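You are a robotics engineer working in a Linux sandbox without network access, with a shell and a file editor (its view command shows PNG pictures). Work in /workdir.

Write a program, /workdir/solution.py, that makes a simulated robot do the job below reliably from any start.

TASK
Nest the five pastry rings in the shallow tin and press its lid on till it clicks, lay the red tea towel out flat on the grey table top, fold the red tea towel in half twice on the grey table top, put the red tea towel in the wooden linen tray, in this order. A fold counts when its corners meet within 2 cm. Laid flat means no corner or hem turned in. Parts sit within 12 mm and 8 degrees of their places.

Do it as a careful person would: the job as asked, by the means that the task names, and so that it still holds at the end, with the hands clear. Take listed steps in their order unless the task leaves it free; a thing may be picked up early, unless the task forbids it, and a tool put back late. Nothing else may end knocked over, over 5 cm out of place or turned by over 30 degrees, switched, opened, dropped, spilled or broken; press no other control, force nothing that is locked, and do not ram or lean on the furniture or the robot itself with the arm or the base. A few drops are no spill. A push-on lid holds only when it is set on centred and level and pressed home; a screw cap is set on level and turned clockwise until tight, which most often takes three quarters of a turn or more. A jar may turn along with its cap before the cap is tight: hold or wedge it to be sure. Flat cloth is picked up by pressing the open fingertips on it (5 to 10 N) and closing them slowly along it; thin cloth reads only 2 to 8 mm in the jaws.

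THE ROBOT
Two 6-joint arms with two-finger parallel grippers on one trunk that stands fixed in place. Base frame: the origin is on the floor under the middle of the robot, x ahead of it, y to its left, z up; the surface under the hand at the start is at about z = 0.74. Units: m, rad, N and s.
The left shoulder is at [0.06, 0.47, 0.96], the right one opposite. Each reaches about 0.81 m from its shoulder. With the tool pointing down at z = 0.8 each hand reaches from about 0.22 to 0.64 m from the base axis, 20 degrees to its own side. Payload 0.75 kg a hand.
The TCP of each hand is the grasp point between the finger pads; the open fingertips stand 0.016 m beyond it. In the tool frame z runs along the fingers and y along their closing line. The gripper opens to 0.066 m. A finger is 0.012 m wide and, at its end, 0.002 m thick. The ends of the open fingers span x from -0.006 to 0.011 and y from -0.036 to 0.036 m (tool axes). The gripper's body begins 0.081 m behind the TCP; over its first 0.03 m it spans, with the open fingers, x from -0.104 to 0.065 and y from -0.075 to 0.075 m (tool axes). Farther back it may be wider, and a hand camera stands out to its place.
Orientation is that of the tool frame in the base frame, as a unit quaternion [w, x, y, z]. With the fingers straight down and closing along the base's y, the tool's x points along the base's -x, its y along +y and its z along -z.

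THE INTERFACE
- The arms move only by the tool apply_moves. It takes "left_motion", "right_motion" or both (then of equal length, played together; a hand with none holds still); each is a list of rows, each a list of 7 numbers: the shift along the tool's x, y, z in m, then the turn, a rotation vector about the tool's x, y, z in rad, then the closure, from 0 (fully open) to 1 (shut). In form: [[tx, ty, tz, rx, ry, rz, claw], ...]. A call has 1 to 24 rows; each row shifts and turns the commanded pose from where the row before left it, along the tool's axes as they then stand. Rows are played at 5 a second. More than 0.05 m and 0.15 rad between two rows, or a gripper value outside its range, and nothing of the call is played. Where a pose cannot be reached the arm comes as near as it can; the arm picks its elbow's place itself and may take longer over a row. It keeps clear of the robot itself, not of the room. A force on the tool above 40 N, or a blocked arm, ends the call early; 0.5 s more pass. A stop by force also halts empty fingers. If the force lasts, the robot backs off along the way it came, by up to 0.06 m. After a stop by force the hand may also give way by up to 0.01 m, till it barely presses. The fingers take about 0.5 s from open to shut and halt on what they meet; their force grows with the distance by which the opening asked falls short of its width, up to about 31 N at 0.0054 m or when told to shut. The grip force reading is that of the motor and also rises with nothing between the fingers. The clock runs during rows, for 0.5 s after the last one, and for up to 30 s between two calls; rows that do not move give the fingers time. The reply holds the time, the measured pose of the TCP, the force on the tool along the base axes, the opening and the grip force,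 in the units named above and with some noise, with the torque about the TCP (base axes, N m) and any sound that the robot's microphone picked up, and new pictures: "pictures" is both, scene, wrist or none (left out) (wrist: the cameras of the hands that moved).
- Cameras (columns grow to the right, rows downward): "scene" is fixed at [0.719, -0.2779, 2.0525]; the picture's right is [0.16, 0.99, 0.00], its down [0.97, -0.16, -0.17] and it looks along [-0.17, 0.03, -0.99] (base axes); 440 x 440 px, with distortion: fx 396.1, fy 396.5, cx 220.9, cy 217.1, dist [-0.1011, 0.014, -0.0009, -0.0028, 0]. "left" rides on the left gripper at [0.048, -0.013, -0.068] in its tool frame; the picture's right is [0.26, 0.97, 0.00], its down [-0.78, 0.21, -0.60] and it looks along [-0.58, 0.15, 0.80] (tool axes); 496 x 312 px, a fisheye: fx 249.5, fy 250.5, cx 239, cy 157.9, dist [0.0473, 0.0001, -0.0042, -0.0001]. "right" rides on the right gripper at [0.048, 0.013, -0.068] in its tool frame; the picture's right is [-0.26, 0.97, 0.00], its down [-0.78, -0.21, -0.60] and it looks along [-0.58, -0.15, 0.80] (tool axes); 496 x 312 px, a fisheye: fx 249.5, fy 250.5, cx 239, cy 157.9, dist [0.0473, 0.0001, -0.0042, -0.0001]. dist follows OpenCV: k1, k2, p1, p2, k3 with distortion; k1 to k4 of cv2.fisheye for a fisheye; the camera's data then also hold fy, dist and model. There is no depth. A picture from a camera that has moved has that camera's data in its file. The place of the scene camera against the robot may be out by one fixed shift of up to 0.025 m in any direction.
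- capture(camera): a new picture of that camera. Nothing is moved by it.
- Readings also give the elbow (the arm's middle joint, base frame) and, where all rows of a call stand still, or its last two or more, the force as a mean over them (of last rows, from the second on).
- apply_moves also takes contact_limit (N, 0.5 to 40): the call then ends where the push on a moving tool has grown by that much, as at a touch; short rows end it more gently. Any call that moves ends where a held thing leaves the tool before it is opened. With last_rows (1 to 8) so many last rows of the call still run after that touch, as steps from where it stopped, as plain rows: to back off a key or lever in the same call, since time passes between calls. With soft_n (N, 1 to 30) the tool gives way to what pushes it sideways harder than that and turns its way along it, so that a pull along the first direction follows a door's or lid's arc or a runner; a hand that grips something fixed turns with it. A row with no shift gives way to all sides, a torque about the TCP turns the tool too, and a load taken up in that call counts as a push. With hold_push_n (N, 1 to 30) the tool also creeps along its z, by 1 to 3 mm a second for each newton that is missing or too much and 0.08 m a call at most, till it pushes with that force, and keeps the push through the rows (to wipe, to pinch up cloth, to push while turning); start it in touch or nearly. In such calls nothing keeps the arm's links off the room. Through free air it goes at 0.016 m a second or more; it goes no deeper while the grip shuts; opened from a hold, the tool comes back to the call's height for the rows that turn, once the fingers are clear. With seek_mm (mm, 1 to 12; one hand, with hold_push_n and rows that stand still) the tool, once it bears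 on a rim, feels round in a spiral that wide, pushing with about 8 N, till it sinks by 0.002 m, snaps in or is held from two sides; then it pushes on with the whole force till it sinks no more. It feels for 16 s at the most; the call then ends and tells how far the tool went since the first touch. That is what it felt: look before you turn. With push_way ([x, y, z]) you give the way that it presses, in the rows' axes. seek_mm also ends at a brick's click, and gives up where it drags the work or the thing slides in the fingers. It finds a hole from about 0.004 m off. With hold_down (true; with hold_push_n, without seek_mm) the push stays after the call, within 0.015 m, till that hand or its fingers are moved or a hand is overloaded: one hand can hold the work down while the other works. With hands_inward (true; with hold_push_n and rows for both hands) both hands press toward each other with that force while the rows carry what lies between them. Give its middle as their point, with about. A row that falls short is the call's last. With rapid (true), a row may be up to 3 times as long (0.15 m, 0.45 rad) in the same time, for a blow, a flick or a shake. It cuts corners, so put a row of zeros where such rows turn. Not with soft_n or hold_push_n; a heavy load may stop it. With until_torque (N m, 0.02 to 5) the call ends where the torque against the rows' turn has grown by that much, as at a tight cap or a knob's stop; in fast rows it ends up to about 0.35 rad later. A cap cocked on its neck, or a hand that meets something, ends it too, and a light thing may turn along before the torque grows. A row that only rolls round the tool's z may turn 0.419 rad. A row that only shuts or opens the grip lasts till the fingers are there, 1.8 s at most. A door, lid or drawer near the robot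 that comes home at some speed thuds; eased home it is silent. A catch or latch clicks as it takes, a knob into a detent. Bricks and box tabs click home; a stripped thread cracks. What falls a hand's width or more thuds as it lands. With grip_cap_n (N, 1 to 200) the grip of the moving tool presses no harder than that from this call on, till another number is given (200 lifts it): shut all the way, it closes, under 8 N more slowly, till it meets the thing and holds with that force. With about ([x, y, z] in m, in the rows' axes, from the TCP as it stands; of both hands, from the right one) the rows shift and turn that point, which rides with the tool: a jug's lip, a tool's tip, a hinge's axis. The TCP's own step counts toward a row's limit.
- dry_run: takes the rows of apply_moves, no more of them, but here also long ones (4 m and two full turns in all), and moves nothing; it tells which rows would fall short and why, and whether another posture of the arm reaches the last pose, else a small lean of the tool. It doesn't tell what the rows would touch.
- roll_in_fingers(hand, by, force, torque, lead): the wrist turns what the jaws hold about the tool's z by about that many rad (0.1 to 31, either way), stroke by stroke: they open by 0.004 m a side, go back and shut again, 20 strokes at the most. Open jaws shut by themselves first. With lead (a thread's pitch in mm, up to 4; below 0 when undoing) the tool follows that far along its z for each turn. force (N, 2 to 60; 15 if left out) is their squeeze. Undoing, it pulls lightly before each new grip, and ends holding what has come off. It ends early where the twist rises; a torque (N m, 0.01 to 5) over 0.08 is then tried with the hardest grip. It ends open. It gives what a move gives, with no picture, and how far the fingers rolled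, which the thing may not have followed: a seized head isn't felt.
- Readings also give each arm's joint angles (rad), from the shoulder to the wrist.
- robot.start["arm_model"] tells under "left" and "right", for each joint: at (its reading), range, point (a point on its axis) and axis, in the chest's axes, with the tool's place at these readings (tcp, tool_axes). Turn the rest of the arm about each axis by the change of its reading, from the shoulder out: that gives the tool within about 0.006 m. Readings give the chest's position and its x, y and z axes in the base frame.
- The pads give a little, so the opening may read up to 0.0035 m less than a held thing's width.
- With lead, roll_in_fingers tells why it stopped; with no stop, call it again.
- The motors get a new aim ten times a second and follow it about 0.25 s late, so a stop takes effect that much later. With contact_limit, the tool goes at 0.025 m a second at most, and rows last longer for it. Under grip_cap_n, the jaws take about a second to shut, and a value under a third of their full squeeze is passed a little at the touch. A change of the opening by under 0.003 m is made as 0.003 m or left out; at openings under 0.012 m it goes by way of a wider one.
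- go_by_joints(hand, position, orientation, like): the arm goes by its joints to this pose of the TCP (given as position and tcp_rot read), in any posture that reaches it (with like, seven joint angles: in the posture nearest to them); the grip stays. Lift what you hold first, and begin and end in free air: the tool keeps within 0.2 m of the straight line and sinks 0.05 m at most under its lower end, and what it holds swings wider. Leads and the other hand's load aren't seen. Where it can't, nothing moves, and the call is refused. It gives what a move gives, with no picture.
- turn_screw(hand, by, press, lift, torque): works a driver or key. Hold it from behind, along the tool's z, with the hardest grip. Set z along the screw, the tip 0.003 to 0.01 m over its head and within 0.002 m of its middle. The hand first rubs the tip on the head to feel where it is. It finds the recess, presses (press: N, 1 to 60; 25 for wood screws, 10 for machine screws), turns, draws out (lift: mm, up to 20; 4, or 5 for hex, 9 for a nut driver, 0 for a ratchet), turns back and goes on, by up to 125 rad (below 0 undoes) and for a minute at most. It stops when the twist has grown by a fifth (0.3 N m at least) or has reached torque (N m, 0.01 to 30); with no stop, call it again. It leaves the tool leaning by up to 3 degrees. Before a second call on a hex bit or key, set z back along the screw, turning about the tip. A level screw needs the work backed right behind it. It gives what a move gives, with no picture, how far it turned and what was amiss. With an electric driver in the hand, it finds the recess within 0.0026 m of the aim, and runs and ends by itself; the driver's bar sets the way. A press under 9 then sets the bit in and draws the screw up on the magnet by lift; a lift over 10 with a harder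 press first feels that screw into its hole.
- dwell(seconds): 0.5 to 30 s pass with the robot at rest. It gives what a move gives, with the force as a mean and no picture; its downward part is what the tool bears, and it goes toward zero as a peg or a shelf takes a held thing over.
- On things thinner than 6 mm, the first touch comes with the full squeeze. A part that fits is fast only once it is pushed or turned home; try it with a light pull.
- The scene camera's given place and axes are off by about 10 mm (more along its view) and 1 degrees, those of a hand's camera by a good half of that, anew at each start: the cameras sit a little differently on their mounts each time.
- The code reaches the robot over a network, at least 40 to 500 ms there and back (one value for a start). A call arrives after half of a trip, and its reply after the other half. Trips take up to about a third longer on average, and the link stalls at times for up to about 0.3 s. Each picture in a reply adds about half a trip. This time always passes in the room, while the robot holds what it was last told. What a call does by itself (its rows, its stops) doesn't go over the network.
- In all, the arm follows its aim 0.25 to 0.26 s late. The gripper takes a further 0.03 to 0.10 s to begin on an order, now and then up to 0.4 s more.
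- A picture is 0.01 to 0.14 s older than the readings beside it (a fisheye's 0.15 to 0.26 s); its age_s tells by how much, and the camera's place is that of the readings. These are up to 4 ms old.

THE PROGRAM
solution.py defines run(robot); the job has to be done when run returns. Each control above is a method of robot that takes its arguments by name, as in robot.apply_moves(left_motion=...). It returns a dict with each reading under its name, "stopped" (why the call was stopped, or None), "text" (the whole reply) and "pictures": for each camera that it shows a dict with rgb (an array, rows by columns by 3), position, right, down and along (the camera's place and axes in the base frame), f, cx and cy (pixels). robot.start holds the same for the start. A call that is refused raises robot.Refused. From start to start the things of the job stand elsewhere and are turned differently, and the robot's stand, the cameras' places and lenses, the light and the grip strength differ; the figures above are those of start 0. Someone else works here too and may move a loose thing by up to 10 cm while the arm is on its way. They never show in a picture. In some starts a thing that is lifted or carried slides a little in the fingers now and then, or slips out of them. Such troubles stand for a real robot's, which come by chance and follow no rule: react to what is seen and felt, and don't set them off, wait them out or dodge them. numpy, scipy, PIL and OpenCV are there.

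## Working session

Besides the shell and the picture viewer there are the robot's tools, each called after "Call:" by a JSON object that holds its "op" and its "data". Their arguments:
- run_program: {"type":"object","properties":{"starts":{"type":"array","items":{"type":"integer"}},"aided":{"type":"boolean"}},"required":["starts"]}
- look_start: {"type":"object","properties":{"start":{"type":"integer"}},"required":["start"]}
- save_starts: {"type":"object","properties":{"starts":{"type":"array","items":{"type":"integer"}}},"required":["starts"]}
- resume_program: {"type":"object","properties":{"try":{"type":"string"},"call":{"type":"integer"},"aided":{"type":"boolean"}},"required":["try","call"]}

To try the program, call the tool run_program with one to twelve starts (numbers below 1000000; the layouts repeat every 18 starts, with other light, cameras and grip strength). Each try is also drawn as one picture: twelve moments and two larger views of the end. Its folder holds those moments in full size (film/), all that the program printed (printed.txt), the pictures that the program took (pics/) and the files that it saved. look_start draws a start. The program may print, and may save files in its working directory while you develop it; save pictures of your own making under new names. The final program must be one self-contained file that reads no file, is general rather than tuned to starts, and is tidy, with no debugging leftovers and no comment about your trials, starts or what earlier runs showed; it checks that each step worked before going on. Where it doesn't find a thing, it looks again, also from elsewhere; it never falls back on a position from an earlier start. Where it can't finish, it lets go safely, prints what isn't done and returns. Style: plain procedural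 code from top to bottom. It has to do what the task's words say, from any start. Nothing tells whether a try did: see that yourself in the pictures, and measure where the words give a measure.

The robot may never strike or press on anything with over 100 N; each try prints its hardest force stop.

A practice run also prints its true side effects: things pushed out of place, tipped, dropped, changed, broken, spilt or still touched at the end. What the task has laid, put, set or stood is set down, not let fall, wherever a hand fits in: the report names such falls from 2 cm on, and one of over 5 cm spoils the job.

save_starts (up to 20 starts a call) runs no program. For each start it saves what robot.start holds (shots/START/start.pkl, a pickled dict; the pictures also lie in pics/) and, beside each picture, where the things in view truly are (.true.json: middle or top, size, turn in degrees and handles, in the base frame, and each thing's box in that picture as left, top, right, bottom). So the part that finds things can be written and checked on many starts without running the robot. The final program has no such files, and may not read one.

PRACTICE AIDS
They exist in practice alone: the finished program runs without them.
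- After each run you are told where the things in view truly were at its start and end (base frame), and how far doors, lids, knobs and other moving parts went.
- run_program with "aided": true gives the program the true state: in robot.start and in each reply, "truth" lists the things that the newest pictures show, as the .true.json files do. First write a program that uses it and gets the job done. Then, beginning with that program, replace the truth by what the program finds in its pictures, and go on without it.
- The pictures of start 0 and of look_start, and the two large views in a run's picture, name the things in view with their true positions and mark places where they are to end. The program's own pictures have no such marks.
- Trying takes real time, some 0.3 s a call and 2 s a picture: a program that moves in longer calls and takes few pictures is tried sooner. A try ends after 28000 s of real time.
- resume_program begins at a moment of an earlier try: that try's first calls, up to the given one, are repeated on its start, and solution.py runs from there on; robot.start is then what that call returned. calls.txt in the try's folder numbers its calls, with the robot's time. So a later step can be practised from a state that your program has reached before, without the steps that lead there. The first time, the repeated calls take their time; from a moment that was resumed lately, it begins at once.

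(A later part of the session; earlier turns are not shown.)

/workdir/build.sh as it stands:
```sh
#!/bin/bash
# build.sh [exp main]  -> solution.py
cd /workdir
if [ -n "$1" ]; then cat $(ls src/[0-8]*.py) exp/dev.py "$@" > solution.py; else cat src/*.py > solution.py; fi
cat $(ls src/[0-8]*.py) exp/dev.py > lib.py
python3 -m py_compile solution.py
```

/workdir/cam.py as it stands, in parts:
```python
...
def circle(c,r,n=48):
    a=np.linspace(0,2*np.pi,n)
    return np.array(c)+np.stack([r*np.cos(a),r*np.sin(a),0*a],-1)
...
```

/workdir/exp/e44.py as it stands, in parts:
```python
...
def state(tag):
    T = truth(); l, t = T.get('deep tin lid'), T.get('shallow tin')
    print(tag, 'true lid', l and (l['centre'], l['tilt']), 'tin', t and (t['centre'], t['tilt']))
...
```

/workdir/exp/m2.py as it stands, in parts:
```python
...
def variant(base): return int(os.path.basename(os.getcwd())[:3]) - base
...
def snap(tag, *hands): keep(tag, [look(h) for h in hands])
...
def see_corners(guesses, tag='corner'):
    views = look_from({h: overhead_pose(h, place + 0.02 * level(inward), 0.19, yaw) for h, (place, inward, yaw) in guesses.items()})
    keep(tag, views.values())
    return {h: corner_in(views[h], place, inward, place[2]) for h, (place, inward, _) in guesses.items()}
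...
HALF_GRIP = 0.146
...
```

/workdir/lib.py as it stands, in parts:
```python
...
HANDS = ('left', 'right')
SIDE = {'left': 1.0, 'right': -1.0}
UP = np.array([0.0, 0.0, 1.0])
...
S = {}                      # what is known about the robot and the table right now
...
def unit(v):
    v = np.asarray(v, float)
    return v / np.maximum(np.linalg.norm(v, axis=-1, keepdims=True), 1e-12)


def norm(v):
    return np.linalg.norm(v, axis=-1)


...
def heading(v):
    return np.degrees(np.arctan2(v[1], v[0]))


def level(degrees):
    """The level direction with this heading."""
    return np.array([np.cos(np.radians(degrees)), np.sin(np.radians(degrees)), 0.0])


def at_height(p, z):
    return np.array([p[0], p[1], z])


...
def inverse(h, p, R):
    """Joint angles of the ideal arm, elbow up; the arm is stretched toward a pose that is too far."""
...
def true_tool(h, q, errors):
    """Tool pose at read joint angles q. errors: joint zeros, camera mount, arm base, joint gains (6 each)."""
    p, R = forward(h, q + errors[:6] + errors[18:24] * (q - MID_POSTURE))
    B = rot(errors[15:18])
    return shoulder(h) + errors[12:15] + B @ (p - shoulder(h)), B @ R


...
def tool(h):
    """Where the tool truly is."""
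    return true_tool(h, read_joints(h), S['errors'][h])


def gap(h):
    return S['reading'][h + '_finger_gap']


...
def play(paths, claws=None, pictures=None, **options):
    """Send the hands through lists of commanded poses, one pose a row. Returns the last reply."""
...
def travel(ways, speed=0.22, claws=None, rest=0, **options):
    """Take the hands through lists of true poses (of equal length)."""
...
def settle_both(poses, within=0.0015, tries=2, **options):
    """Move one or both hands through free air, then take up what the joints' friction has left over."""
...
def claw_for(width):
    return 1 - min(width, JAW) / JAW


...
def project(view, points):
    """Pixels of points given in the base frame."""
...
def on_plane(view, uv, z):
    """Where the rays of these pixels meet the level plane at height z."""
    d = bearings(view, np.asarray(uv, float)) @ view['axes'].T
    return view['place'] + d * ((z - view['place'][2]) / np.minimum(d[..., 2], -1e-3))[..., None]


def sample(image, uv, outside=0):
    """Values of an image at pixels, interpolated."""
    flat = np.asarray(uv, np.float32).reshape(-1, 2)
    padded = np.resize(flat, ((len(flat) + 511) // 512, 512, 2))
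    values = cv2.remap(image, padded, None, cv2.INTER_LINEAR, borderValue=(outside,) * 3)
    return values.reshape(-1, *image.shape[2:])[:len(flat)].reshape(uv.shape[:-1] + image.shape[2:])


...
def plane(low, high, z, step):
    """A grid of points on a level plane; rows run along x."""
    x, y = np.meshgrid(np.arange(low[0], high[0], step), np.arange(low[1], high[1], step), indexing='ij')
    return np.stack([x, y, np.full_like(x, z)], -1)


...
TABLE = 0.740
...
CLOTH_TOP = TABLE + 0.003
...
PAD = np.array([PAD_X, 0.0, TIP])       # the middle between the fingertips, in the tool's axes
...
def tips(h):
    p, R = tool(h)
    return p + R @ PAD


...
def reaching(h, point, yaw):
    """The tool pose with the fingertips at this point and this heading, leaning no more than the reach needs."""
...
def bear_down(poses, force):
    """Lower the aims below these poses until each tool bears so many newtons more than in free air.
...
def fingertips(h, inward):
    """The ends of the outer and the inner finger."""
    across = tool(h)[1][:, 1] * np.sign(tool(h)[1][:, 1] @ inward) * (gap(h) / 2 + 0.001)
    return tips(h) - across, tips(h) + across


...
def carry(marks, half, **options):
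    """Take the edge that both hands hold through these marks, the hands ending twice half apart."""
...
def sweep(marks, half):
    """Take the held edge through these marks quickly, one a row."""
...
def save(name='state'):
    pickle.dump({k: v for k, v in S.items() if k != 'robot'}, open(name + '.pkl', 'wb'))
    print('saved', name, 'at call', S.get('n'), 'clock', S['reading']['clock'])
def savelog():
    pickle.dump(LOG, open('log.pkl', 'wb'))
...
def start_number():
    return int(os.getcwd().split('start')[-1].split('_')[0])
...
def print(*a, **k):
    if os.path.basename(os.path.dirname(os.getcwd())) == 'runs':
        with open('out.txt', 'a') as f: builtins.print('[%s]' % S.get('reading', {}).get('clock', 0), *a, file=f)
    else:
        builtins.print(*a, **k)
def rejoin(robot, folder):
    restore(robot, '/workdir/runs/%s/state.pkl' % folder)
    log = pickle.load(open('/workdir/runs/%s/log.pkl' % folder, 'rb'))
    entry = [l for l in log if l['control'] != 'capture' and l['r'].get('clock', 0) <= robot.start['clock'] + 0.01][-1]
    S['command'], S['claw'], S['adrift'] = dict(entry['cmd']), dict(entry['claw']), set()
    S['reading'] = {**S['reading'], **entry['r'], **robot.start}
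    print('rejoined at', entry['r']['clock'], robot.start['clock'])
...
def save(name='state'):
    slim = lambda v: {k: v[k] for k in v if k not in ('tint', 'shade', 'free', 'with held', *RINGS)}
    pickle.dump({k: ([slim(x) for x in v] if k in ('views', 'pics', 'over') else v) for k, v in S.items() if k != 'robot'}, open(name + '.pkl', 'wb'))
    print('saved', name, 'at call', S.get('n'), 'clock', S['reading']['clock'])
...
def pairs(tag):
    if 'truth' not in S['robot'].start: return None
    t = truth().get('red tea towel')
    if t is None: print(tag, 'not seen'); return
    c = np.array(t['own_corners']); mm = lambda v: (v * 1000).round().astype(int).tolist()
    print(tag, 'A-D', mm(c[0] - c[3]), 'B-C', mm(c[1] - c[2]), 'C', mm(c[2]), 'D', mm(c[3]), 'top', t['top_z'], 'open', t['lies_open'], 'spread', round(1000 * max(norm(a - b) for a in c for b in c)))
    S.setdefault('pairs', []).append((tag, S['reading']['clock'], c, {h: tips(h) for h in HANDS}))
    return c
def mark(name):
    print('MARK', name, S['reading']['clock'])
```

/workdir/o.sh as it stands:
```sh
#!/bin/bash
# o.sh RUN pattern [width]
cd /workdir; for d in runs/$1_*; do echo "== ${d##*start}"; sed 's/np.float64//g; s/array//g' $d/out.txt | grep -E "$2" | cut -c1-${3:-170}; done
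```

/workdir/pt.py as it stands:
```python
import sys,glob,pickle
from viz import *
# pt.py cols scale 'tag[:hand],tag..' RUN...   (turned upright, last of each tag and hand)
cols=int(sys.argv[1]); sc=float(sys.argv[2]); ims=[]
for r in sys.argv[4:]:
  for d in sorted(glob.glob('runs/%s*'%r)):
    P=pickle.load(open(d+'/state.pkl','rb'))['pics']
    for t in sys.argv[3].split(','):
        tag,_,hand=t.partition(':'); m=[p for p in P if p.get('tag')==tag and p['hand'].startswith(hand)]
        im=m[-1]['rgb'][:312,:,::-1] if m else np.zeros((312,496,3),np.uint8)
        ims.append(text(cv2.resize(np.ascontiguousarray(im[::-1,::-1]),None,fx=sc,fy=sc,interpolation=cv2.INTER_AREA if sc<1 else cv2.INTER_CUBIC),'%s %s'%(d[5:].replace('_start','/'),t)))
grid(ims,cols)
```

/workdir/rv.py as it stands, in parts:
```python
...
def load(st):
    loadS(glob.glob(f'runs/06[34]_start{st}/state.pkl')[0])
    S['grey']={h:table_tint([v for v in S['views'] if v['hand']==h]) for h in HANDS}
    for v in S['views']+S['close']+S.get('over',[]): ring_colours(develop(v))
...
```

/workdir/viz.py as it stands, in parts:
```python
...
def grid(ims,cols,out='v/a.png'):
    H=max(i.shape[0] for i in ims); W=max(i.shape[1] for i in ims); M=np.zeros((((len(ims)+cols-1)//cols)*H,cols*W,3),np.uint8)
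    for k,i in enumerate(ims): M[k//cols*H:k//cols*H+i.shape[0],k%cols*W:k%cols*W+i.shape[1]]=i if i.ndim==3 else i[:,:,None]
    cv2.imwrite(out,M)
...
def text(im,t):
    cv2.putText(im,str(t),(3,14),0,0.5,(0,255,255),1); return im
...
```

```bash
cd /workdir; for r in 103 104 105; do ./o.sh $r 'half|Error|Trouble|short' 220; done
```

```text
== 37
[175.5] half 0.14 is [2, 278, 5] A [-4, 7, 1] B [-15, -3, 3] C [13, -12, -476] D [-1, 52, -458] Fy -13.4 2.7
[178.8] half 0.146 is [1, 284, 5] A [-4, 6, 2] B [-15, -3, 4] C [16, -6, -478] D [-4, 53, -457] Fy -1.5 3.9
[182.0] half 0.152 is [2, 287, 4] A [-5, 7, 2] B [-14, -3, 5] C [27, -7, -479] D [-3, 49, -458] Fy -21.2 10.8
[185.3] half 0.158 is [2, 292, 3] A [-4, 7, 1] B [-15, -2, 6] C [5, -6, -482] D [4, 48, -459] Fy -27.9 14.7
[188.8] half 0.164 is [0, 296, 5] A [-5, 7, 1] B [-14, -1, 7] C [7, -2, -482] D [4, 49, -459] Fy -9.6 17.4
[192.0] half 0.17 is [-3, 312, 0] A [-4, 7, 2] B [-14, -1, 7] C [7, -2, -482] D [8, 33, -459] Fy -27.0 13.2
== 45
[263.5] half 0.14 is [0, 276, 1] A [-6, 5, 11] B [-1, 7, 13] C [5, -59, -464] D [51, 8, -472] Fy -15.4 -0.3
[267.5] half 0.146 is [3, 282, -4] A [-6, 5, 11] B [0, 7, 12] C [-9, -61, -464] D [48, -1, -472] Fy -19.5 3.6
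[271.2] half 0.152 is [2, 289, 1] A [-6, 5, 11] B [-1, 7, 13] C [-7, -51, -465] D [41, 4, -472] Fy 3.7 9.4
[275.1] half 0.158 is [3, 292, -7] A [-5, 5, 12] B [0, 6, 12] C [-12, -61, -464] D [32, -7, -473] Fy -25.9 10.1
[279.0] half 0.164 is [1, 294, -3] A [-5, 5, 11] B [1, 7, 12] C [-16, -54, -464] D [33, -3, -473] Fy -3.0 16.0
[283.0] half 0.17 is [1, 296, -11] A [-6, 4, 12] B [3, 7, 11] C [-24, -64, -463] D [23, -16, -473] Fy -33.2 19.6
== 42
[178.7] half 0.14 is [-8, 272, 7] A [-16, 20, -8] B [-4, -4, -4] C [0, -22, -480] D [13, 54, -461] Fy -0.2 2.2
[182.4] half 0.146 is [-11, 282, 4] A [-14, 19, -8] B [-4, -4, -3] C [2, -22, -481] D [12, 44, -461] Fy 3.8 4.6
[186.0] half 0.152 is [-11, 289, 2] A [-12, 19, -9] B [-3, -4, -3] C [-3, -14, -481] D [12, 44, -460] Fy -20.4 1.8
[189.4] half 0.158 is [-9, 291, 1] A [-12, 18, -10] B [-3, -4, -3] C [-4, -14, -482] D [13, 43, -460] Fy -24.0 10.0
[192.8] half 0.164 is [-14, 296, 3] A [-17, 21, 7] B [-4, -4, -2] C [1, -13, -477] D [-3, 36, -463] Fy -1.6 12.7
[196.5] half 0.17 is [-11, 301, -2] A [-23, 22, 3] B [-4, -4, -2] C [5, -14, -480] D [5, 33, -459] Fy -29.7 14.9
```

```bash
cd /workdir && cat > exp/n1.py <<'E'
mm = lambda v: (np.asarray(v) * 1000).round().astype(int).tolist()
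def lay_first(x=0.25, tilt=0.008):
    y, half = S['lane'], HALF_GRIP
    carry([(0.36, y, TABLE + 0.2, 0), (0.36, y, TABLE + 0.5, 0), (x + 0.03, y, TABLE + 0.53, 0), (x, y, TABLE + 0.52, 0)], half, rest=12)
    pairs('hang')
    stroke = [(0.008, 0.516), (0.025, 0.503), (0.052, 0.482), (0.085, 0.455), (0.12, 0.422), (0.16, 0.38), (0.2, 0.338), (0.24, 0.297), (0.275, 0.262), (0.3, 0.243), (0.31, 0.237)]
    sweep([(x + ahead, y, TABLE + z, 0) for ahead, z in stroke], half)
    pairs('half laid')
    carry([(x + 0.25, y, TABLE + 0.21, 0), (x + 0.18, y, TABLE + 0.15, 0), (x + 0.13, y, TABLE + 0.1, 0)], half, speed=0.15, rest=2)
    snap('near 1', *HANDS); c = pairs('near'); mark('near 1')
def let_go(inward, stroke, width=0.045):
    start = dict(S['command'])
    widths = [0.012, 0.018, 0.025, 0.032, 0.039, width, width, width]
    play({h: [(start[h][0] - inward[h] * (w / 2 + stroke * min(1, k / 6) + 0.002), start[h][1]) for k, w in enumerate(widths)] for h in inward}, {h: [claw_for(w) for w in widths] for h in inward})
    print('inner fingers', {h: mm(fingertips(h, inward[h])[1] - S['held at'][h]) for h in inward})
    travel({h: [(tool(h)[0] + 0.08 * UP, tool(h)[1])] for h in inward}, speed=0.12)
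def finish_first(height, stroke, force=0):
    c = pairs('near'); half = HALF_GRIP
    below = {'left': at_height(c[3], 0), 'right': at_height(c[2], 0)}
    across = unit(below['left'] - below['right']); ahead = np.cross(across, UP); middle = (below['left'] + below['right']) / 2
    inset = {'left': 0.045, 'right': 0.03}
    goals = {h: reaching(h, middle + SIDE[h] * half * across + inset[h] * ahead + (TABLE + height) * UP, heading(ahead) + S['facing'][h]) for h in HANDS}
    travel({h: [(p + 0.015 * ahead + (0.04 - height) * UP, R)] for h, (p, R) in goals.items()}, speed=0.08, rest=1); snap('hover 1', *HANDS); pairs('hover')
    settle_both(goals, speed=0.06, rest=1)
    if force: bear_down(goals, force)
    snap('over 1', *HANDS)
    c = pairs('over'); S['held at'] = held = {h: tips(h) for h in HANDS}
    local = lambda v: mm([v @ ahead, v @ across, v[2]])
    print('tips from corners', local(held['left'] - c[3]), local(held['right'] - c[2]))
    let_go({h: level(heading(ahead) - 45 * SIDE[h]) for h in HANDS}, stroke)
    c = pairs('FOLD1'); mark('fold 1')
    print('RESULT', height, stroke, force, 'A-D', local(c[0] - c[3]), 'B-C', local(c[1] - c[2]), 'from tips', local(c[0] - held['left']), local(c[1] - held['right']), 'AB', mm(norm(c[0] - c[1])))
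    see_corners({'left': (at_height(c[3], CLOTH_TOP), -45, 0), 'right': (at_height(c[2], CLOTH_TOP), 45, 0)}, 'fold 1'); pairs('fold 1')
    return c
E
cat > exp/e71.py <<'E'
def run(robot):
    rejoin(robot, '102_start%d' % start_number()); S['limit'] = S['reading']['clock'] + 90; S['pics'] = []
    try:
        lay_first()
        finish_first(*[(0.026, 0.0), (0.01, 0.0), (0.01, 0.02)][variant(106) // 3])
    except Exception:
        print(traceback.format_exc()[-600:])
    save(); savelog()
E
./build.sh exp/m2.py exp/n1.py exp/e71.py
```

```text
(no output)
```

Call:
{"op": "resume_program", "data": {"try": "102_start37", "call": 84, "aided": true}}

```text
start 37: the program ran to its end; ended at 172 s after 4 calls; force stops 0; side effects: linen tray was pushed out of place; gingham is still touched; picture: runs/106_start37/film.png
truly, at the start (base frame, m): shallow tin middle [0.378, 0.142, 0.759], turned -90.0 degrees; purple pastry ring middle [0.481, 0.174, 0.767], turned -34.0 degrees; blue pastry ring middle [0.491, 0.275, 0.767], turned 20.0 degrees; green pastry ring middle [0.259, 0.188, 0.767], turned 95.0 degrees; yellow pastry ring middle [0.355, 0.245, 0.767], turned -156.0 degrees; red pastry ring middle [0.512, 0.09, 0.762], turned 91.0 degrees; deep tin lid middle [0.641, 0.168, 0.773], turned 68.0 degrees; red tea towel middle [0.437, -0.121, 0.757], its own corners [[0.315, -0.047, 0.77], [0.35, -0.241, 0.741], [0.578, -0.209, 0.755], [0.561, -0.054, 0.741]], 25% lying open; grey table top top [0.598, -0.123, 0.74], turned -90.0 degrees; linen tray top [0.438, -0.451, 0.746], turned -74.0 degrees; pastry board middle [0.378, 0.187, 0.746], turned -90.0 degrees; wooden linen tray middle [0.438, -0.451, 0.757], turned -74.0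 degrees
truly, at the end (base frame, m): shallow tin middle [0.378, 0.142, 0.759], turned -90.0 degrees; purple pastry ring middle [0.481, 0.174, 0.767], turned -34.0 degrees; blue pastry ring middle [0.491, 0.275, 0.767], turned 20.0 degrees; green pastry ring middle [0.259, 0.188, 0.767], turned 95.0 degrees; yellow pastry ring middle [0.355, 0.245, 0.767], turned -156.0 degrees; red pastry ring middle [0.512, 0.09, 0.762], turned 91.0 degrees; deep tin lid middle [0.641, 0.168, 0.773], turned 68.0 degrees; red tea towel middle [0.265, -0.117, 1.033], its own corners [[0.253, 0.024, 1.261], [0.246, -0.266, 1.255], [0.266, -0.274, 0.776], [0.252, 0.071, 0.801]], 9% lying open; grey table top top [0.598, -0.123, 0.74], turned -90.0 degrees; linen tray top [0.447, -0.512, 0.746], turned -77.0 degrees
```

Call:
{"op": "resume_program", "data": {"try": "102_start45", "call": 121, "aided": true}}

```text
start 45: the program ran to its end; ended at 289 s after 26 calls; force stops 0; side effects: none; picture: runs/107_start45/film.png
truly, at the start (base frame, m): shallow tin middle [0.371, 0.085, 0.757], turned -116.0 degrees; purple pastry ring middle [0.408, 0.191, 0.767], turned 13.0 degrees; blue pastry ring middle [0.28, 0.094, 0.767], turned -166.0 degrees; green pastry ring middle [0.308, 0.259, 0.767], turned -14.0 degrees; yellow pastry ring middle [0.332, 0.179, 0.767], turned -163.0 degrees; red pastry ring middle [0.502, 0.132, 0.767], turned 20.0 degrees; deep tin lid middle [0.632, 0.151, 0.772], turned -173.0 degrees; red tea towel middle [0.437, -0.121, 0.757], its own corners [[0.315, -0.047, 0.77], [0.35, -0.241, 0.741], [0.578, -0.209, 0.755], [0.561, -0.054, 0.741]], 25% lying open; grey table top top [0.598, -0.123, 0.74], turned -90.0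 degrees; linen tray top [0.411, -0.522, 0.746], turned -81.0 degrees; wooden linen tray middle [0.411, -0.522, 0.757], turned -81.0 degrees; pastry board middle [0.378, 0.187, 0.746], turned -90.0 degrees
truly, at the end (base frame, m): shallow tin middle [0.371, 0.085, 0.757], turned -116.0 degrees; purple pastry ring middle [0.408, 0.191, 0.767], turned 13.0 degrees; blue pastry ring middle [0.28, 0.094, 0.767], turned -166.0 degrees; green pastry ring middle [0.308, 0.259, 0.767], turned -14.0 degrees; yellow pastry ring middle [0.332, 0.179, 0.767], turned -163.0 degrees; red pastry ring middle [0.502, 0.132, 0.767], turned 20.0 degrees; deep tin lid middle [0.632, 0.151, 0.772], turned -173.0 degrees; red tea towel middle [0.387, -0.2, 0.743], its own corners [[0.286, -0.013, 0.75], [0.331, -0.318, 0.757], [0.267, -0.369, 0.741], [0.29, -0.019, 0.743]], 49% lying open; grey table top top [0.598, -0.123, 0.74], turned -90.0 degrees; linen tray top [0.416, -0.546, 0.746], turned -82.0 degrees; wooden linen tray middle [0.416, -0.546, 0.757], turned -82.0 degrees; pastry board middle [0.378, 0.187, 0.746], turned -90.0 degrees; wooden coaster middle [0.62, 0.2, 0.744], turned -119.0 degrees
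```

Call:
{"op": "resume_program", "data": {"try": "102_start42", "call": 79, "aided": true}}

```text
start 42: the program ran to its end; ended at 180 s after 5 calls; force stops 0; side effects: linen tray was pushed out of place; gingham is still touched; picture: runs/108_start42/film.png
truly, at the start (base frame, m): shallow tin middle [0.354, 0.111, 0.759], turned -103.0 degrees; purple pastry ring middle [0.514, 0.174, 0.752], turned -89.0 degrees; blue pastry ring middle [0.43, 0.274, 0.767], turned -86.0 degrees; green pastry ring middle [0.248, 0.197, 0.767], turned 59.0 degrees; yellow pastry ring middle [0.365, 0.294, 0.762], turned -95.0 degrees; red pastry ring middle [0.472, 0.095, 0.767], turned -122.0 degrees; deep tin lid middle [0.616, 0.169, 0.775], turned 26.0 degrees; red tea towel middle [0.437, -0.121, 0.757], its own corners [[0.315, -0.047, 0.77], [0.35, -0.241, 0.741], [0.578, -0.209, 0.755], [0.561, -0.054, 0.741]], 25% lying open; grey table top top [0.598, -0.123, 0.74], turned -90.0 degrees; linen tray top [0.451, -0.472, 0.746], turned -106.0 degrees; wooden linen tray middle [0.451, -0.472, 0.757], turned -106.0 degrees
truly, at the end (base frame, m): shallow tin middle [0.354, 0.111, 0.759], turned -103.0 degrees; purple pastry ring middle [0.514, 0.174, 0.752], turned -89.0 degrees; blue pastry ring middle [0.43, 0.274, 0.767], turned -86.0 degrees; green pastry ring middle [0.248, 0.197, 0.767], turned 59.0 degrees; yellow pastry ring middle [0.365, 0.294, 0.762], turned -95.0 degrees; red pastry ring middle [0.472, 0.095, 0.767], turned -122.0 degrees; deep tin lid middle [0.616, 0.169, 0.775], turned 26.0 degrees; red tea towel middle [0.258, -0.149, 1.035], its own corners [[0.227, 0.031, 1.251], [0.252, -0.288, 1.248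], [0.267, -0.326, 0.786], [0.255, 0.025, 0.794]], 11% lying open; grey table top top [0.598, -0.123, 0.74], turned -90.0 degrees; linen tray top [0.444, -0.533, 0.746], turned -102.0 degrees
```

Call:
{"op": "resume_program", "data": {"try": "102_start37", "call": 84, "aided": true}}

```text
start 37: the program ran to its end; ended at 172 s after 4 calls; force stops 0; side effects: linen tray was pushed out of place; gingham is still touched; picture: runs/109_start37/film.png
truly, at the start (base frame, m): shallow tin middle [0.378, 0.142, 0.759], turned -90.0 degrees; purple pastry ring middle [0.481, 0.174, 0.767], turned -34.0 degrees; blue pastry ring middle [0.491, 0.275, 0.767], turned 20.0 degrees; green pastry ring middle [0.259, 0.188, 0.767], turned 95.0 degrees; yellow pastry ring middle [0.355, 0.245, 0.767], turned -156.0 degrees; red pastry ring middle [0.512, 0.09, 0.762], turned 91.0 degrees; deep tin lid middle [0.641, 0.168, 0.773], turned 68.0 degrees; red tea towel middle [0.437, -0.121, 0.757], its own corners [[0.315, -0.047, 0.77], [0.35, -0.241, 0.741], [0.578, -0.209, 0.755], [0.561, -0.054, 0.741]], 25% lying open; grey table top top [0.598, -0.123, 0.74], turned -90.0 degrees; linen tray top [0.438, -0.451, 0.746], turned -74.0 degrees; pastry board middle [0.378, 0.187, 0.746], turned -90.0 degrees; wooden linen tray middle [0.438, -0.451, 0.757], turned -74.0 degrees
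truly, at the end (base frame, m): shallow tin middle [0.378, 0.142, 0.759], turned -90.0 degrees; purple pastry ring middle [0.481, 0.174, 0.767], turned -34.0 degrees; blue pastry ring middle [0.491, 0.275, 0.767], turned 20.0 degrees; green pastry ring middle [0.259, 0.188, 0.767], turned 95.0 degrees; yellow pastry ring middle [0.355, 0.245, 0.767], turned -156.0 degrees; red pastry ring middle [0.512, 0.09, 0.762], turned 91.0 degrees; deep tin lid middle [0.641, 0.168, 0.773], turned 68.0 degrees; red tea towel middle [0.264, -0.116, 1.033], its own corners [[0.253, 0.024, 1.261], [0.246, -0.266, 1.255], [0.265, -0.274, 0.776], [0.254, 0.071, 0.801]], 9% lying open; grey table top top [0.598, -0.123, 0.74], turned -90.0 degrees; linen tray top [0.447, -0.512, 0.746], turned -77.0 degrees
```

Call:
{"op": "resume_program", "data": {"try": "102_start45", "call": 121, "aided": true}}

```text
start 45: the program ran to its end; ended at 290 s after 26 calls; force stops 0; side effects: none; picture: runs/110_start45/film.png
truly, at the start (base frame, m): shallow tin middle [0.371, 0.085, 0.757], turned -116.0 degrees; purple pastry ring middle [0.408, 0.191, 0.767], turned 13.0 degrees; blue pastry ring middle [0.28, 0.094, 0.767], turned -166.0 degrees; green pastry ring middle [0.308, 0.259, 0.767], turned -14.0 degrees; yellow pastry ring middle [0.332, 0.179, 0.767], turned -163.0 degrees; red pastry ring middle [0.502, 0.132, 0.767], turned 20.0 degrees; deep tin lid middle [0.632, 0.151, 0.772], turned -173.0 degrees; red tea towel middle [0.437, -0.121, 0.757], its own corners [[0.315, -0.047, 0.77], [0.35, -0.241, 0.741], [0.578, -0.209, 0.755], [0.561, -0.054, 0.741]], 25% lying open; grey table top top [0.598, -0.123, 0.74], turned -90.0 degrees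; linen tray top [0.411, -0.522, 0.746], turned -81.0 degrees; wooden linen tray middle [0.411, -0.522, 0.757], turned -81.0 degrees; pastry board middle [0.378, 0.187, 0.746], turned -90.0 degrees
truly, at the end (base frame, m): shallow tin middle [0.371, 0.085, 0.757], turned -116.0 degrees; purple pastry ring middle [0.408, 0.191, 0.767], turned 13.0 degrees; blue pastry ring middle [0.28, 0.094, 0.767], turned -166.0 degrees; green pastry ring middle [0.308, 0.259, 0.767], turned -14.0 degrees; yellow pastry ring middle [0.332, 0.179, 0.767], turned -163.0 degrees; red pastry ring middle [0.502, 0.132, 0.767], turned 20.0 degrees; deep tin lid middle [0.632, 0.151, 0.772], turned -173.0 degrees; red tea towel middle [0.388, -0.191, 0.743], its own corners [[0.288, -0.006, 0.752], [0.329, -0.307, 0.754], [0.275, -0.361, 0.741], [0.286, -0.012, 0.742]], 48% lying open; grey table top top [0.598, -0.123, 0.74], turned -90.0 degrees; linen tray top [0.416, -0.546, 0.746], turned -82.0 degrees; pastry board middle [0.378, 0.187, 0.746], turned -90.0 degrees; wooden linen tray middle [0.416, -0.546, 0.757], turned -82.0 degrees; wooden coaster middle [0.62, 0.2, 0.744], turned -119.0 degrees
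```

Call:
{"op": "resume_program", "data": {"try": "102_start42", "call": 79, "aided": true}}

```text
start 42: the program ran to its end; ended at 180 s after 5 calls; force stops 0; side effects: linen tray was pushed out of place; gingham is still touched; picture: runs/111_start42/film.png
truly, at the start (base frame, m): shallow tin middle [0.354, 0.111, 0.759], turned -103.0 degrees; purple pastry ring middle [0.514, 0.174, 0.752], turned -89.0 degrees; blue pastry ring middle [0.43, 0.274, 0.767], turned -86.0 degrees; green pastry ring middle [0.248, 0.197, 0.767], turned 59.0 degrees; yellow pastry ring middle [0.365, 0.294, 0.762], turned -95.0 degrees; red pastry ring middle [0.472, 0.095, 0.767], turned -122.0 degrees; deep tin lid middle [0.616, 0.169, 0.775], turned 26.0 degrees; red tea towel middle [0.437, -0.121, 0.757], its own corners [[0.315, -0.047, 0.77], [0.35, -0.241, 0.741], [0.578, -0.209, 0.755], [0.561, -0.054, 0.741]], 25% lying open; grey table top top [0.598, -0.123, 0.74], turned -90.0 degrees; linen tray top [0.451, -0.472, 0.746], turned -106.0 degrees; wooden linen tray middle [0.451, -0.472, 0.757], turned -106.0 degrees
truly, at the end (base frame, m): shallow tin middle [0.354, 0.111, 0.759], turned -103.0 degrees; purple pastry ring middle [0.514, 0.174, 0.752], turned -89.0 degrees; blue pastry ring middle [0.43, 0.274, 0.767], turned -86.0 degrees; green pastry ring middle [0.248, 0.197, 0.767], turned 59.0 degrees; yellow pastry ring middle [0.365, 0.294, 0.762], turned -95.0 degrees; red pastry ring middle [0.472, 0.095, 0.767], turned -122.0 degrees; deep tin lid middle [0.616, 0.169, 0.775], turned 26.0 degrees; red tea towel middle [0.258, -0.151, 1.036], its own corners [[0.227, 0.029, 1.25], [0.252, -0.288, 1.25],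 [0.267, -0.328, 0.787], [0.252, 0.023, 0.794]], 11% lying open; grey table top top [0.598, -0.123, 0.74], turned -90.0 degrees; linen tray top [0.444, -0.533, 0.746], turned -102.0 degrees
```

Call:
{"op": "resume_program", "data": {"try": "102_start37", "call": 84, "aided": true}}

```text
start 37: the program ran to its end; ended at 172 s after 4 calls; force stops 0; side effects: linen tray was pushed out of place; gingham is still touched; picture: runs/112_start37/film.png
truly, at the start (base frame, m): shallow tin middle [0.378, 0.142, 0.759], turned -90.0 degrees; purple pastry ring middle [0.481, 0.174, 0.767], turned -34.0 degrees; blue pastry ring middle [0.491, 0.275, 0.767], turned 20.0 degrees; green pastry ring middle [0.259, 0.188, 0.767], turned 95.0 degrees; yellow pastry ring middle [0.355, 0.245, 0.767], turned -156.0 degrees; red pastry ring middle [0.512, 0.09, 0.762], turned 91.0 degrees; deep tin lid middle [0.641, 0.168, 0.773], turned 68.0 degrees; red tea towel middle [0.437, -0.121, 0.757], its own corners [[0.315, -0.047, 0.77], [0.35, -0.241, 0.741], [0.578, -0.209, 0.755], [0.561, -0.054, 0.741]], 25% lying open; grey table top top [0.598, -0.123, 0.74], turned -90.0 degrees; linen tray top [0.438, -0.451, 0.746], turned -74.0 degrees; pastry board middle [0.378, 0.187, 0.746], turned -90.0 degrees; wooden linen tray middle [0.438, -0.451, 0.757], turned -74.0 degrees
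truly, at the end (base frame, m): shallow tin middle [0.378, 0.142, 0.759], turned -90.0 degrees; purple pastry ring middle [0.481, 0.174, 0.767], turned -34.0 degrees; blue pastry ring middle [0.491, 0.275, 0.767], turned 20.0 degrees; green pastry ring middle [0.259, 0.188, 0.767], turned 95.0 degrees; yellow pastry ring middle [0.355, 0.245, 0.767], turned -156.0 degrees; red pastry ring middle [0.512, 0.09, 0.762], turned 91.0 degrees; deep tin lid middle [0.641, 0.168, 0.773], turned 68.0 degrees; red tea towel middle [0.266, -0.118, 1.032], its own corners [[0.253, 0.025, 1.26], [0.246, -0.267, 1.255], [0.271, -0.276, 0.776], [0.256, 0.068, 0.799]], 9% lying open; grey table top top [0.598, -0.123, 0.74], turned -90.0 degrees; linen tray top [0.447, -0.512, 0.746], turned -77.0 degrees
```

Call:
{"op": "resume_program", "data": {"try": "102_start45", "call": 121, "aided": true}}

```text
start 45: the program ran to its end; ended at 291 s after 26 calls; force stops 0; side effects: none; picture: runs/113_start45/film.png
truly, at the start (base frame, m): shallow tin middle [0.371, 0.085, 0.757], turned -116.0 degrees; purple pastry ring middle [0.408, 0.191, 0.767], turned 13.0 degrees; blue pastry ring middle [0.28, 0.094, 0.767], turned -166.0 degrees; green pastry ring middle [0.308, 0.259, 0.767], turned -14.0 degrees; yellow pastry ring middle [0.332, 0.179, 0.767], turned -163.0 degrees; red pastry ring middle [0.502, 0.132, 0.767], turned 20.0 degrees; deep tin lid middle [0.632, 0.151, 0.772], turned -173.0 degrees; red tea towel middle [0.437, -0.121, 0.757], its own corners [[0.315, -0.047, 0.77], [0.35, -0.241, 0.741], [0.578, -0.209, 0.755], [0.561, -0.054, 0.741]], 25% lying open; grey table top top [0.598, -0.123, 0.74], turned -90.0 degrees;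 linen tray top [0.411, -0.522, 0.746], turned -81.0 degrees; wooden linen tray middle [0.411, -0.522, 0.757], turned -81.0 degrees; pastry board middle [0.378, 0.187, 0.746], turned -90.0 degrees
truly, at the end (base frame, m): shallow tin middle [0.371, 0.085, 0.757], turned -116.0 degrees; purple pastry ring middle [0.408, 0.191, 0.767], turned 13.0 degrees; blue pastry ring middle [0.28, 0.094, 0.767], turned -166.0 degrees; green pastry ring middle [0.308, 0.259, 0.767], turned -14.0 degrees; yellow pastry ring middle [0.332, 0.179, 0.767], turned -163.0 degrees; red pastry ring middle [0.502, 0.132, 0.767], turned 20.0 degrees; deep tin lid middle [0.632, 0.151, 0.772], turned -173.0 degrees; red tea towel middle [0.376, -0.153, 0.743], its own corners [[0.297, 0.032, 0.749], [0.316, -0.269, 0.758], [0.257, -0.321, 0.741], [0.28, 0.028, 0.742]], 48% lying open; grey table top top [0.598, -0.123, 0.74], turned -90.0 degrees; linen tray top [0.416, -0.546, 0.746], turned -82.0 degrees; pastry board middle [0.378, 0.187, 0.746], turned -90.0 degrees; wooden linen tray middle [0.416, -0.546, 0.757], turned -82.0 degrees; wooden coaster middle [0.62, 0.2, 0.744], turned -119.0 degrees
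```

Call:
{"op": "resume_program", "data": {"try": "102_start42", "call": 79, "aided": true}}

```text
start 42: the program ran to its end; ended at 180 s after 5 calls; force stops 0; side effects: linen tray was pushed out of place; gingham is still touched; picture: runs/114_start42/film.png
truly, at the start (base frame, m): shallow tin middle [0.354, 0.111, 0.759], turned -103.0 degrees; purple pastry ring middle [0.514, 0.174, 0.752], turned -89.0 degrees; blue pastry ring middle [0.43, 0.274, 0.767], turned -86.0 degrees; green pastry ring middle [0.248, 0.197, 0.767], turned 59.0 degrees; yellow pastry ring middle [0.365, 0.294, 0.762], turned -95.0 degrees; red pastry ring middle [0.472, 0.095, 0.767], turned -122.0 degrees; deep tin lid middle [0.616, 0.169, 0.775], turned 26.0 degrees; red tea towel middle [0.437, -0.121, 0.757], its own corners [[0.315, -0.047, 0.77], [0.35, -0.241, 0.741], [0.578, -0.209, 0.755], [0.561, -0.054, 0.741]], 25% lying open; grey table top top [0.598, -0.123, 0.74], turned -90.0 degrees; linen tray top [0.451, -0.472, 0.746], turned -106.0 degrees; wooden linen tray middle [0.451, -0.472, 0.757], turned -106.0 degrees
truly, at the end (base frame, m): shallow tin middle [0.354, 0.111, 0.759], turned -103.0 degrees; purple pastry ring middle [0.514, 0.174, 0.752], turned -89.0 degrees; blue pastry ring middle [0.43, 0.274, 0.767], turned -86.0 degrees; green pastry ring middle [0.248, 0.197, 0.767], turned 59.0 degrees; yellow pastry ring middle [0.365, 0.294, 0.762], turned -95.0 degrees; red pastry ring middle [0.472, 0.095, 0.767], turned -122.0 degrees; deep tin lid middle [0.616, 0.169, 0.775], turned 26.0 degrees; red tea towel middle [0.257, -0.147, 1.037], its own corners [[0.223, 0.032, 1.255], [0.252, -0.287, 1.249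], [0.267, -0.322, 0.787], [0.251, 0.028, 0.796]], 11% lying open; grey table top top [0.598, -0.123, 0.74], turned -90.0 degrees; linen tray top [0.444, -0.533, 0.746], turned -102.0 degrees
```

```bash
cd /workdir; for r in 106 107 108; do ./o.sh $r 'hang|half laid|Error|Trouble|short' 150; done;  for r in 106 107 108 109 110 111 112 113 114; do ./o.sh $r 'RESULT|tips from|inner f|Error|Trouble' 150; done
```

```text
== 37
[171.5] a move fell short: ['row 12 (row 12: joint 6 at its end (1 is at the shoulder); short by 0.004 m and 0.052 rad)']
[171.5] hang A-D [-1, -43, 460] B-C [-40, 9, 479] C [287, -276, 776] D [254, 67, 801] top 1.28 open 0.09 spread 571
== 45
[262.1] hang A-D [-54, 1, 484] B-C [-23, 65, 477] C [266, -360, 790] D [296, -16, 781] top 1.283 open 0.09 spread 588
[265.5] half laid A-D [260, -4, 242] B-C [279, 76, 235] C [284, -366, 741] D [291, -13, 743] top 0.999 open 0.55 spread 503
== 42
[179.1] hang A-D [-28, 5, 457] B-C [-15, 38, 463] C [267, -326, 786] D [255, 25, 794] top 1.272 open 0.11 spread 587
== 37
== 45
[276.7] tips from corners [42, -28, 26] [46, 36, 27]
[279.7] inner fingers {'left': [-23, 8, -2], 'right': [-32, -4, -3]}
[281.8] RESULT 0.026 0.0 0 A-D [-4, 6, 7] B-C [63, 52, 16] from tips [-46, 34, -19] [16, 16, -11] AB 308
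== 42
== 37
== 45
[277.5] tips from corners [43, -25, 12] [39, 29, 11]
[280.4] inner fingers {'left': [-22, 9, -3], 'right': [-34, -6, -5]}
[282.5] RESULT 0.01 0.0 0 A-D [2, 6, 10] B-C [55, 53, 13] from tips [-35, 39, -1] [12, 25, 2] AB 304
== 42
== 37
== 45
[277.8] tips from corners [42, -27, 6] [41, 31, 11]
[281.0] inner fingers {'left': [-34, 25, -6], 'right': [-48, -17, -4]}
[283.1] RESULT 0.01 0.02 0 A-D [17, 4, 7] B-C [58, 53, 17] from tips [-34, 74, 1] [-1, 61, 6] AB 302
== 42
```

```bash
cd /workdir && tail -5 runs/106_start37/out.txt | cut -c1-200; cat runs/107_start45/out.txt | cut -c1-170; python3 pt.py 4 0.7 'hover 1:right,over 1:right,fold 1:right,fold 1:left' 107 113
```

```text
Refused: row 1 steps farther than a row can; nothing moved

[171.5] saved state at call 169 clock 171.5
[249.4] rejoined at 249.4 249.4
[262.1] hang A-D [-54, 1, 484] B-C [-23, 65, 477] C [266, -360, 790] D [296, -16, 781] top 1.283 open 0.09 spread 588
[265.5] half laid A-D [260, -4, 242] B-C [279, 76, 235] C [284, -366, 741] D [291, -13, 743] top 0.999 open 0.55 spread 503
[269.4] near A-D [86, -10, 111] B-C [101, 71, 107] C [285, -366, 741] D [290, -13, 743] top 0.875 open 0.49 spread 372
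[269.4] MARK near 1 269.4
[269.4] near A-D [86, -10, 111] B-C [101, 71, 107] C [285, -366, 741] D [290, -13, 743] top 0.875 open 0.49 spread 372
[272.8] hover A-D [57, -35, 50] B-C [63, 46, 47] C [277, -370, 741] D [289, -18, 743] top 0.813 open 0.48 spread 352
[276.7] over A-D [42, -32, 40] B-C [56, 44, 30] C [268, -369, 741] D [290, -19, 743] top 0.797 open 0.48 spread 351
[276.7] tips from corners [42, -28, 26] [46, 36, 27]
[279.7] inner fingers {'left': [-23, 8, -2], 'right': [-32, -4, -3]}
[281.8] FOLD1 A-D [-4, 6, 7] B-C [64, 51, 16] C [267, -369, 741] D [290, -19, 743] top 0.77 open 0.49 spread 357
[281.8] MARK fold 1 281.8
[281.8] RESULT 0.026 0.0 0 A-D [-4, 6, 7] B-C [63, 52, 16] from tips [-46, 34, -19] [16, 16, -11] AB 308
[288.4] fold 1 A-D [-4, 6, 7] B-C [64, 51, 16] C [267, -369, 741] D [290, -19, 743] top 0.77 open 0.49 spread 357
[288.4] saved state at call 206 clock 288.4
```

View /workdir/v/a.png

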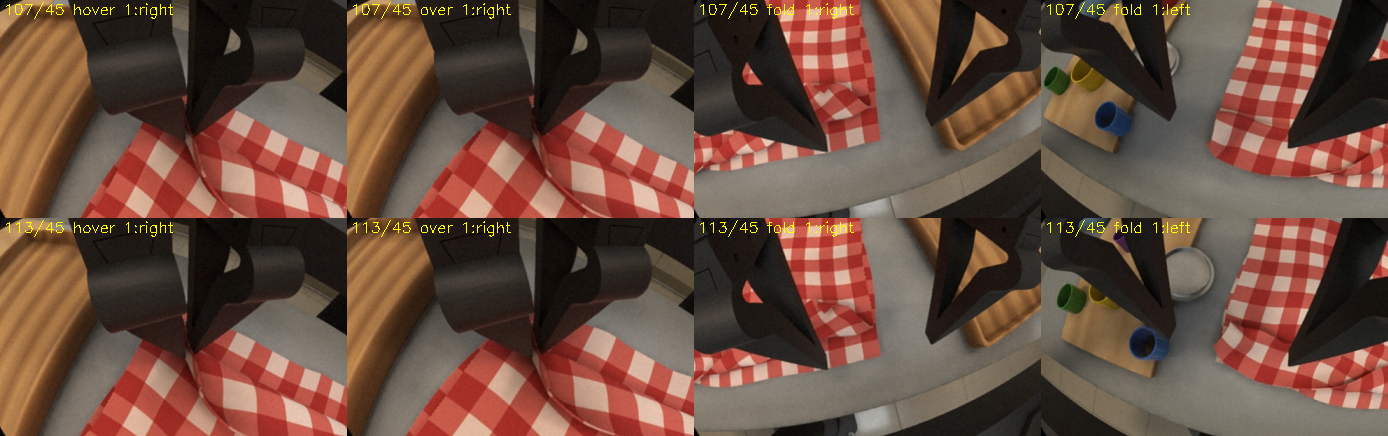

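```bash
cd /workdir && cat > t91.py <<'E'
import sys,pickle
from lib import *
d=sys.argv[1]; S.update(pickle.load(open('runs/%s/state.pkl'%d,'rb')))
L=pickle.load(open('runs/%s/log.pkl'%d,'rb'))
a,b=float(sys.argv[2]),float(sys.argv[3])
for l in L:
    if l['control']=='capture' or not a<=l['r']['clock']<=b: continue
    S['reading']=l['r']; out=[l['r']['clock']]
    for h in HANDS:
        p,R=l['cmd'][h]; P,RR=true_tool(h,inverse(h,p,R),S['errors'][h])
        out+=[h[0],(tips(h)*1000).round().astype(int),'cmd',((P+RR@PAD-tips(h))*1000).round().astype(int),'z',tool(h)[1][:,2].round(2),'g',round(gap(h)*1000)]
    print(*out)
E
python3 t91.py 107_start45 269 283
```

```text
269.4 l [375 -20 839] cmd [ 5  1 23] z [-0.01 -0.01 -1.  ] g 2 r [ 378 -304  842] cmd [ 1 -1  5] z [ 0.34  0.17 -0.93] g 3
272.8 l [345 -49 779] cmd [ 6  0 11] z [-0.   -0.01 -1.  ] g 2 r [ 331 -332  784] cmd [ 0 -5 -2] z [ 0.17  0.09 -0.98] g 3
275.3 l [331 -48 768] cmd [ 6 -2 21] z [-0. -0. -1.] g 2 r [ 316 -333  770] cmd [-2 -2 -2] z [ 0.17  0.09 -0.98] g 3
276.7 l [331 -47 769] cmd [13  1 21] z [ 0.01 -0.01 -1.  ] g 2 r [ 315 -334  768] cmd [ 4 -3  1] z [ 0.15  0.08 -0.99] g 3
279.7 l [325 -23 767] cmd [ 1 -6 22] z [ 0.01  0.   -1.  ] g 46 r [ 299 -354  766] cmd [2 1 3] z [ 0.14  0.07 -0.99] g 46
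281.8 l [327 -20 844] cmd [ 6 -5 28] z [ 0.    0.01 -1.  ] g 46 r [ 296 -357  844] cmd [8 3 7] z [ 0.14  0.07 -0.99] g 46
```

```bash
cd /workdir && cat > exp/e71.py <<'E'
def run(robot):
    rejoin(robot, '102_start%d' % start_number()); S['limit'] = S['reading']['clock'] + 90; S['pics'] = []
    S['facing'] = {'left': 45, 'right': -45}; S['lead'] = {h: np.zeros((2, 6)) for h in HANDS}
    try:
        lay_first()
        finish_first(*[(0.026, 0.0), (0.01, 0.0), (0.01, 0.02)][variant(115) % 3])
    except Exception:
        print('Error', traceback.format_exc()[-600:])
    save(); savelog()
E
./build.sh exp/m2.py exp/n1.py exp/e71.py
```

```text
(no output)
```

Call:
{"op": "resume_program", "data": {"try": "102_start42", "call": 79, "aided": true}}

```text
start 42: the program ran to its end; ended at 196 s after 24 calls; force stops 0; side effects: linen tray was pushed out of place; picture: runs/115_start42/film.png
truly, at the start (base frame, m): shallow tin middle [0.354, 0.111, 0.759], turned -103.0 degrees; purple pastry ring middle [0.514, 0.174, 0.752], turned -89.0 degrees; blue pastry ring middle [0.43, 0.274, 0.767], turned -86.0 degrees; green pastry ring middle [0.248, 0.197, 0.767], turned 59.0 degrees; yellow pastry ring middle [0.365, 0.294, 0.762], turned -95.0 degrees; red pastry ring middle [0.472, 0.095, 0.767], turned -122.0 degrees; deep tin lid middle [0.616, 0.169, 0.775], turned 26.0 degrees; red tea towel middle [0.437, -0.121, 0.757], its own corners [[0.315, -0.047, 0.77], [0.35, -0.241, 0.741], [0.578, -0.209, 0.755], [0.561, -0.054, 0.741]], 25% lying open; grey table top top [0.598, -0.123, 0.74], turned -90.0 degrees; linen tray top [0.451, -0.472, 0.746], turned -106.0 degrees; wooden linen tray middle [0.451, -0.472, 0.757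], turned -106.0 degrees
truly, at the end (base frame, m): shallow tin middle [0.354, 0.111, 0.759], turned -103.0 degrees; purple pastry ring middle [0.514, 0.174, 0.752], turned -89.0 degrees; blue pastry ring middle [0.43, 0.274, 0.767], turned -86.0 degrees; green pastry ring middle [0.248, 0.197, 0.767], turned 59.0 degrees; yellow pastry ring middle [0.365, 0.294, 0.762], turned -95.0 degrees; red pastry ring middle [0.472, 0.095, 0.767], turned -122.0 degrees; deep tin lid middle [0.616, 0.169, 0.775], turned 26.0 degrees; red tea towel middle [0.402, -0.177, 0.742], its own corners [[0.263, -0.022, 0.743], [0.316, -0.35, 0.743], [0.308, -0.371, 0.741], [0.259, -0.02, 0.741]], 52% lying open; grey table top top [0.598, -0.123, 0.74], turned -90.0 degrees; linen tray top [0.443, -0.539, 0.746], turned -100.0 degrees; wooden linen tray middle [0.443, -0.539, 0.757], turned -100.0 degrees; pastry board middle [0.361, 0.183, 0.746], turned -88.0 degrees; wooden coaster middle [0.593, 0.146, 0.744], turned -71.0 degrees
```

```bash
cd /workdir; cat runs/115*/out.txt | cut -c1-170; python3 t91.py 115_start42 180 220
```

```text
[165.7] rejoined at 165.7 165.7
[173.5] hang A-D [-24, 12, 485] B-C [-24, 76, 466] C [275, -361, 799] D [248, -11, 772] top 1.28 open 0.11 spread 586
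[176.6] half laid A-D [276, 21, 238] B-C [247, 90, 237] C [313, -367, 741] D [258, -18, 741] top 0.994 open 0.61 spread 492
[180.1] near A-D [101, 17, 103] B-C [68, 90, 108] C [313, -367, 741] D [258, -18, 741] top 0.864 open 0.53 spread 383
[180.1] MARK near 1 180.1
[180.1] near A-D [101, 17, 103] B-C [68, 90, 108] C [313, -367, 741] D [258, -18, 741] top 0.864 open 0.53 spread 383
[183.5] hover A-D [44, -34, 37] B-C [43, 42, 45] C [312, -368, 741] D [258, -19, 741] top 0.802 open 0.52 spread 353
[187.1] over A-D [28, -35, 34] B-C [30, 40, 31] C [308, -371, 741] D [259, -20, 741] top 0.787 open 0.51 spread 354
[187.1] tips from corners [44, -26, 21] [34, 36, 25]
[189.7] inner fingers {'left': [8, 7, 1], 'right': [-1, -3, -5]}
[191.7] FOLD1 A-D [4, -2, 2] B-C [8, 21, 2] C [308, -371, 741] D [259, -20, 741] top 0.761 open 0.52 spread 354
[191.7] MARK fold 1 191.7
[191.7] RESULT 0.026 0.0 0 A-D [4, -3, 2] B-C [11, 19, 2] from tips [-40, 24, -19] [-22, -17, -23] AB 332
[195.2] fold 1 A-D [4, -2, 2] B-C [8, 21, 2] C [308, -371, 741] D [259, -20, 741] top 0.761 open 0.52 spread 354
[195.2] saved state at call 165 clock 195.2
180.1 l [380  11 831] cmd [-1 -4 23] z [ 0.01  0.02 -1.  ] g 2 r [ 380 -276  843] cmd [-2 -4  1] z [ 0.01  0.01 -1.  ] g 2
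183.5 l [321 -37 765] cmd [-2 -6 14] z [ 0.01  0.02 -1.  ] g 2 r [ 353 -324  781] cmd [ -4 -10  -5] z [ 0.    0.01 -1.  ] g 2
185.7 l [307 -39 756] cmd [-2 -8 26] z [ 0.01  0.02 -1.  ] g 2 r [ 339 -327  767] cmd [-6 -7 -5] z [ 0.01  0.01 -1.  ] g 2
187.1 l [306 -39 762] cmd [ 4 -5 26] z [ 0.01  0.01 -1.  ] g 2 r [ 335 -330  766] cmd [ -5 -11  -5] z [-0.01  0.   -1.  ] g 2
189.7 l [295 -19 762] cmd [ -5 -11  25] z [ 0.    0.02 -1.  ] g 45 r [ 321 -351  762] cmd [-5 -9 -1] z [-0.02 -0.01 -1.  ] g 45
191.7 l [295 -15 838] cmd [ 2 -8 30] z [ 0.01  0.04 -1.  ] g 45 r [ 322 -353  843] cmd [ 4 -1  4] z [-0.02 -0.   -1.  ] g 46
195.2 l [261 -34 823] cmd [ 0 -6 15] z [-0.35  0.03 -0.94] g 66 r [ 317 -350  838] cmd [ 1 -3 -1] z [-0.43  0.01 -0.9 ] g 66
```

```bash
cd /workdir && grep -h "depth grip 1" runs/102_start*/out.txt | cut -c1-80; cat > pc.py <<'E'
import sys,glob,pickle
from lib import *
from viz import *
# pc.py cols size 'tag:hand:corner,..' RUN... : rectified crops round a true corner, with the true corners marked
cols=int(sys.argv[1]); size=float(sys.argv[2]); ims=[]; step=size*2/330
for r in sys.argv[4:]:
  for d in sorted(glob.glob('runs/%s*'%r)):
    st=pickle.load(open(d+'/state.pkl','rb')); P=st['pics']
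    for t in sys.argv[3].split(','):
        tag,hand,k=t.split(':'); m=[p for p in P if p.get('tag')==tag and p['hand'].startswith(hand)]
        if not m: ims.append(np.zeros((330,330,3),np.uint8)); continue
        v=m[-1]; pr=min(st['pairs'],key=lambda q:abs(q[1]-v['clock'])); c=pr[2]; o=c['ABCD'.index(k)]; mid=o+0.55*size*unit(at_height(c.mean(0)-o,0)+1e-9)*(norm(c.mean(0)-o)>0.05)
        G=plane(mid-size,mid+size-1e-9,0.745,step)[:330,:330]; im=np.ascontiguousarray(sample(v['rgb'],project(v,G))[::-1,::-1,::-1])
        for n,q in zip('ABCD',c):
            q=on_plane(v,project(v,q),0.745); px=tuple(int(x) for x in (329-((q[:2]-G[0,0,:2])/step))[::-1])
            cv2.circle(im,px,2,(255,255,0),-1); cv2.putText(im,n,(px[0]+3,px[1]-3),0,0.4,(255,255,0),1)
        ims.append(text(im,'%s %s'%(d[5:].replace('_start','/'),t)))
grid(ims,cols)
E
python3 pc.py 4 0.09 'fold 1:left:D,fold 1:right:C' 102_start37 102_start41 102_start44 102_start48 102_start42 115
```

```text
[185.3] depth grip 1 {'left': 45, 'right': 49}
[162.5] depth grip 1 {'left': 49, 'right': 49}
[167.5] depth grip 1 {'left': 45, 'right': 47}
[165.7] depth grip 1 {'left': 45, 'right': 52}
[189.3] depth grip 1 {'left': 50, 'right': 48}
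[249.4] depth grip 1 {'left': 45, 'right': 43}
[215.5] depth grip 1 {'left': 46, 'right': 46}
```

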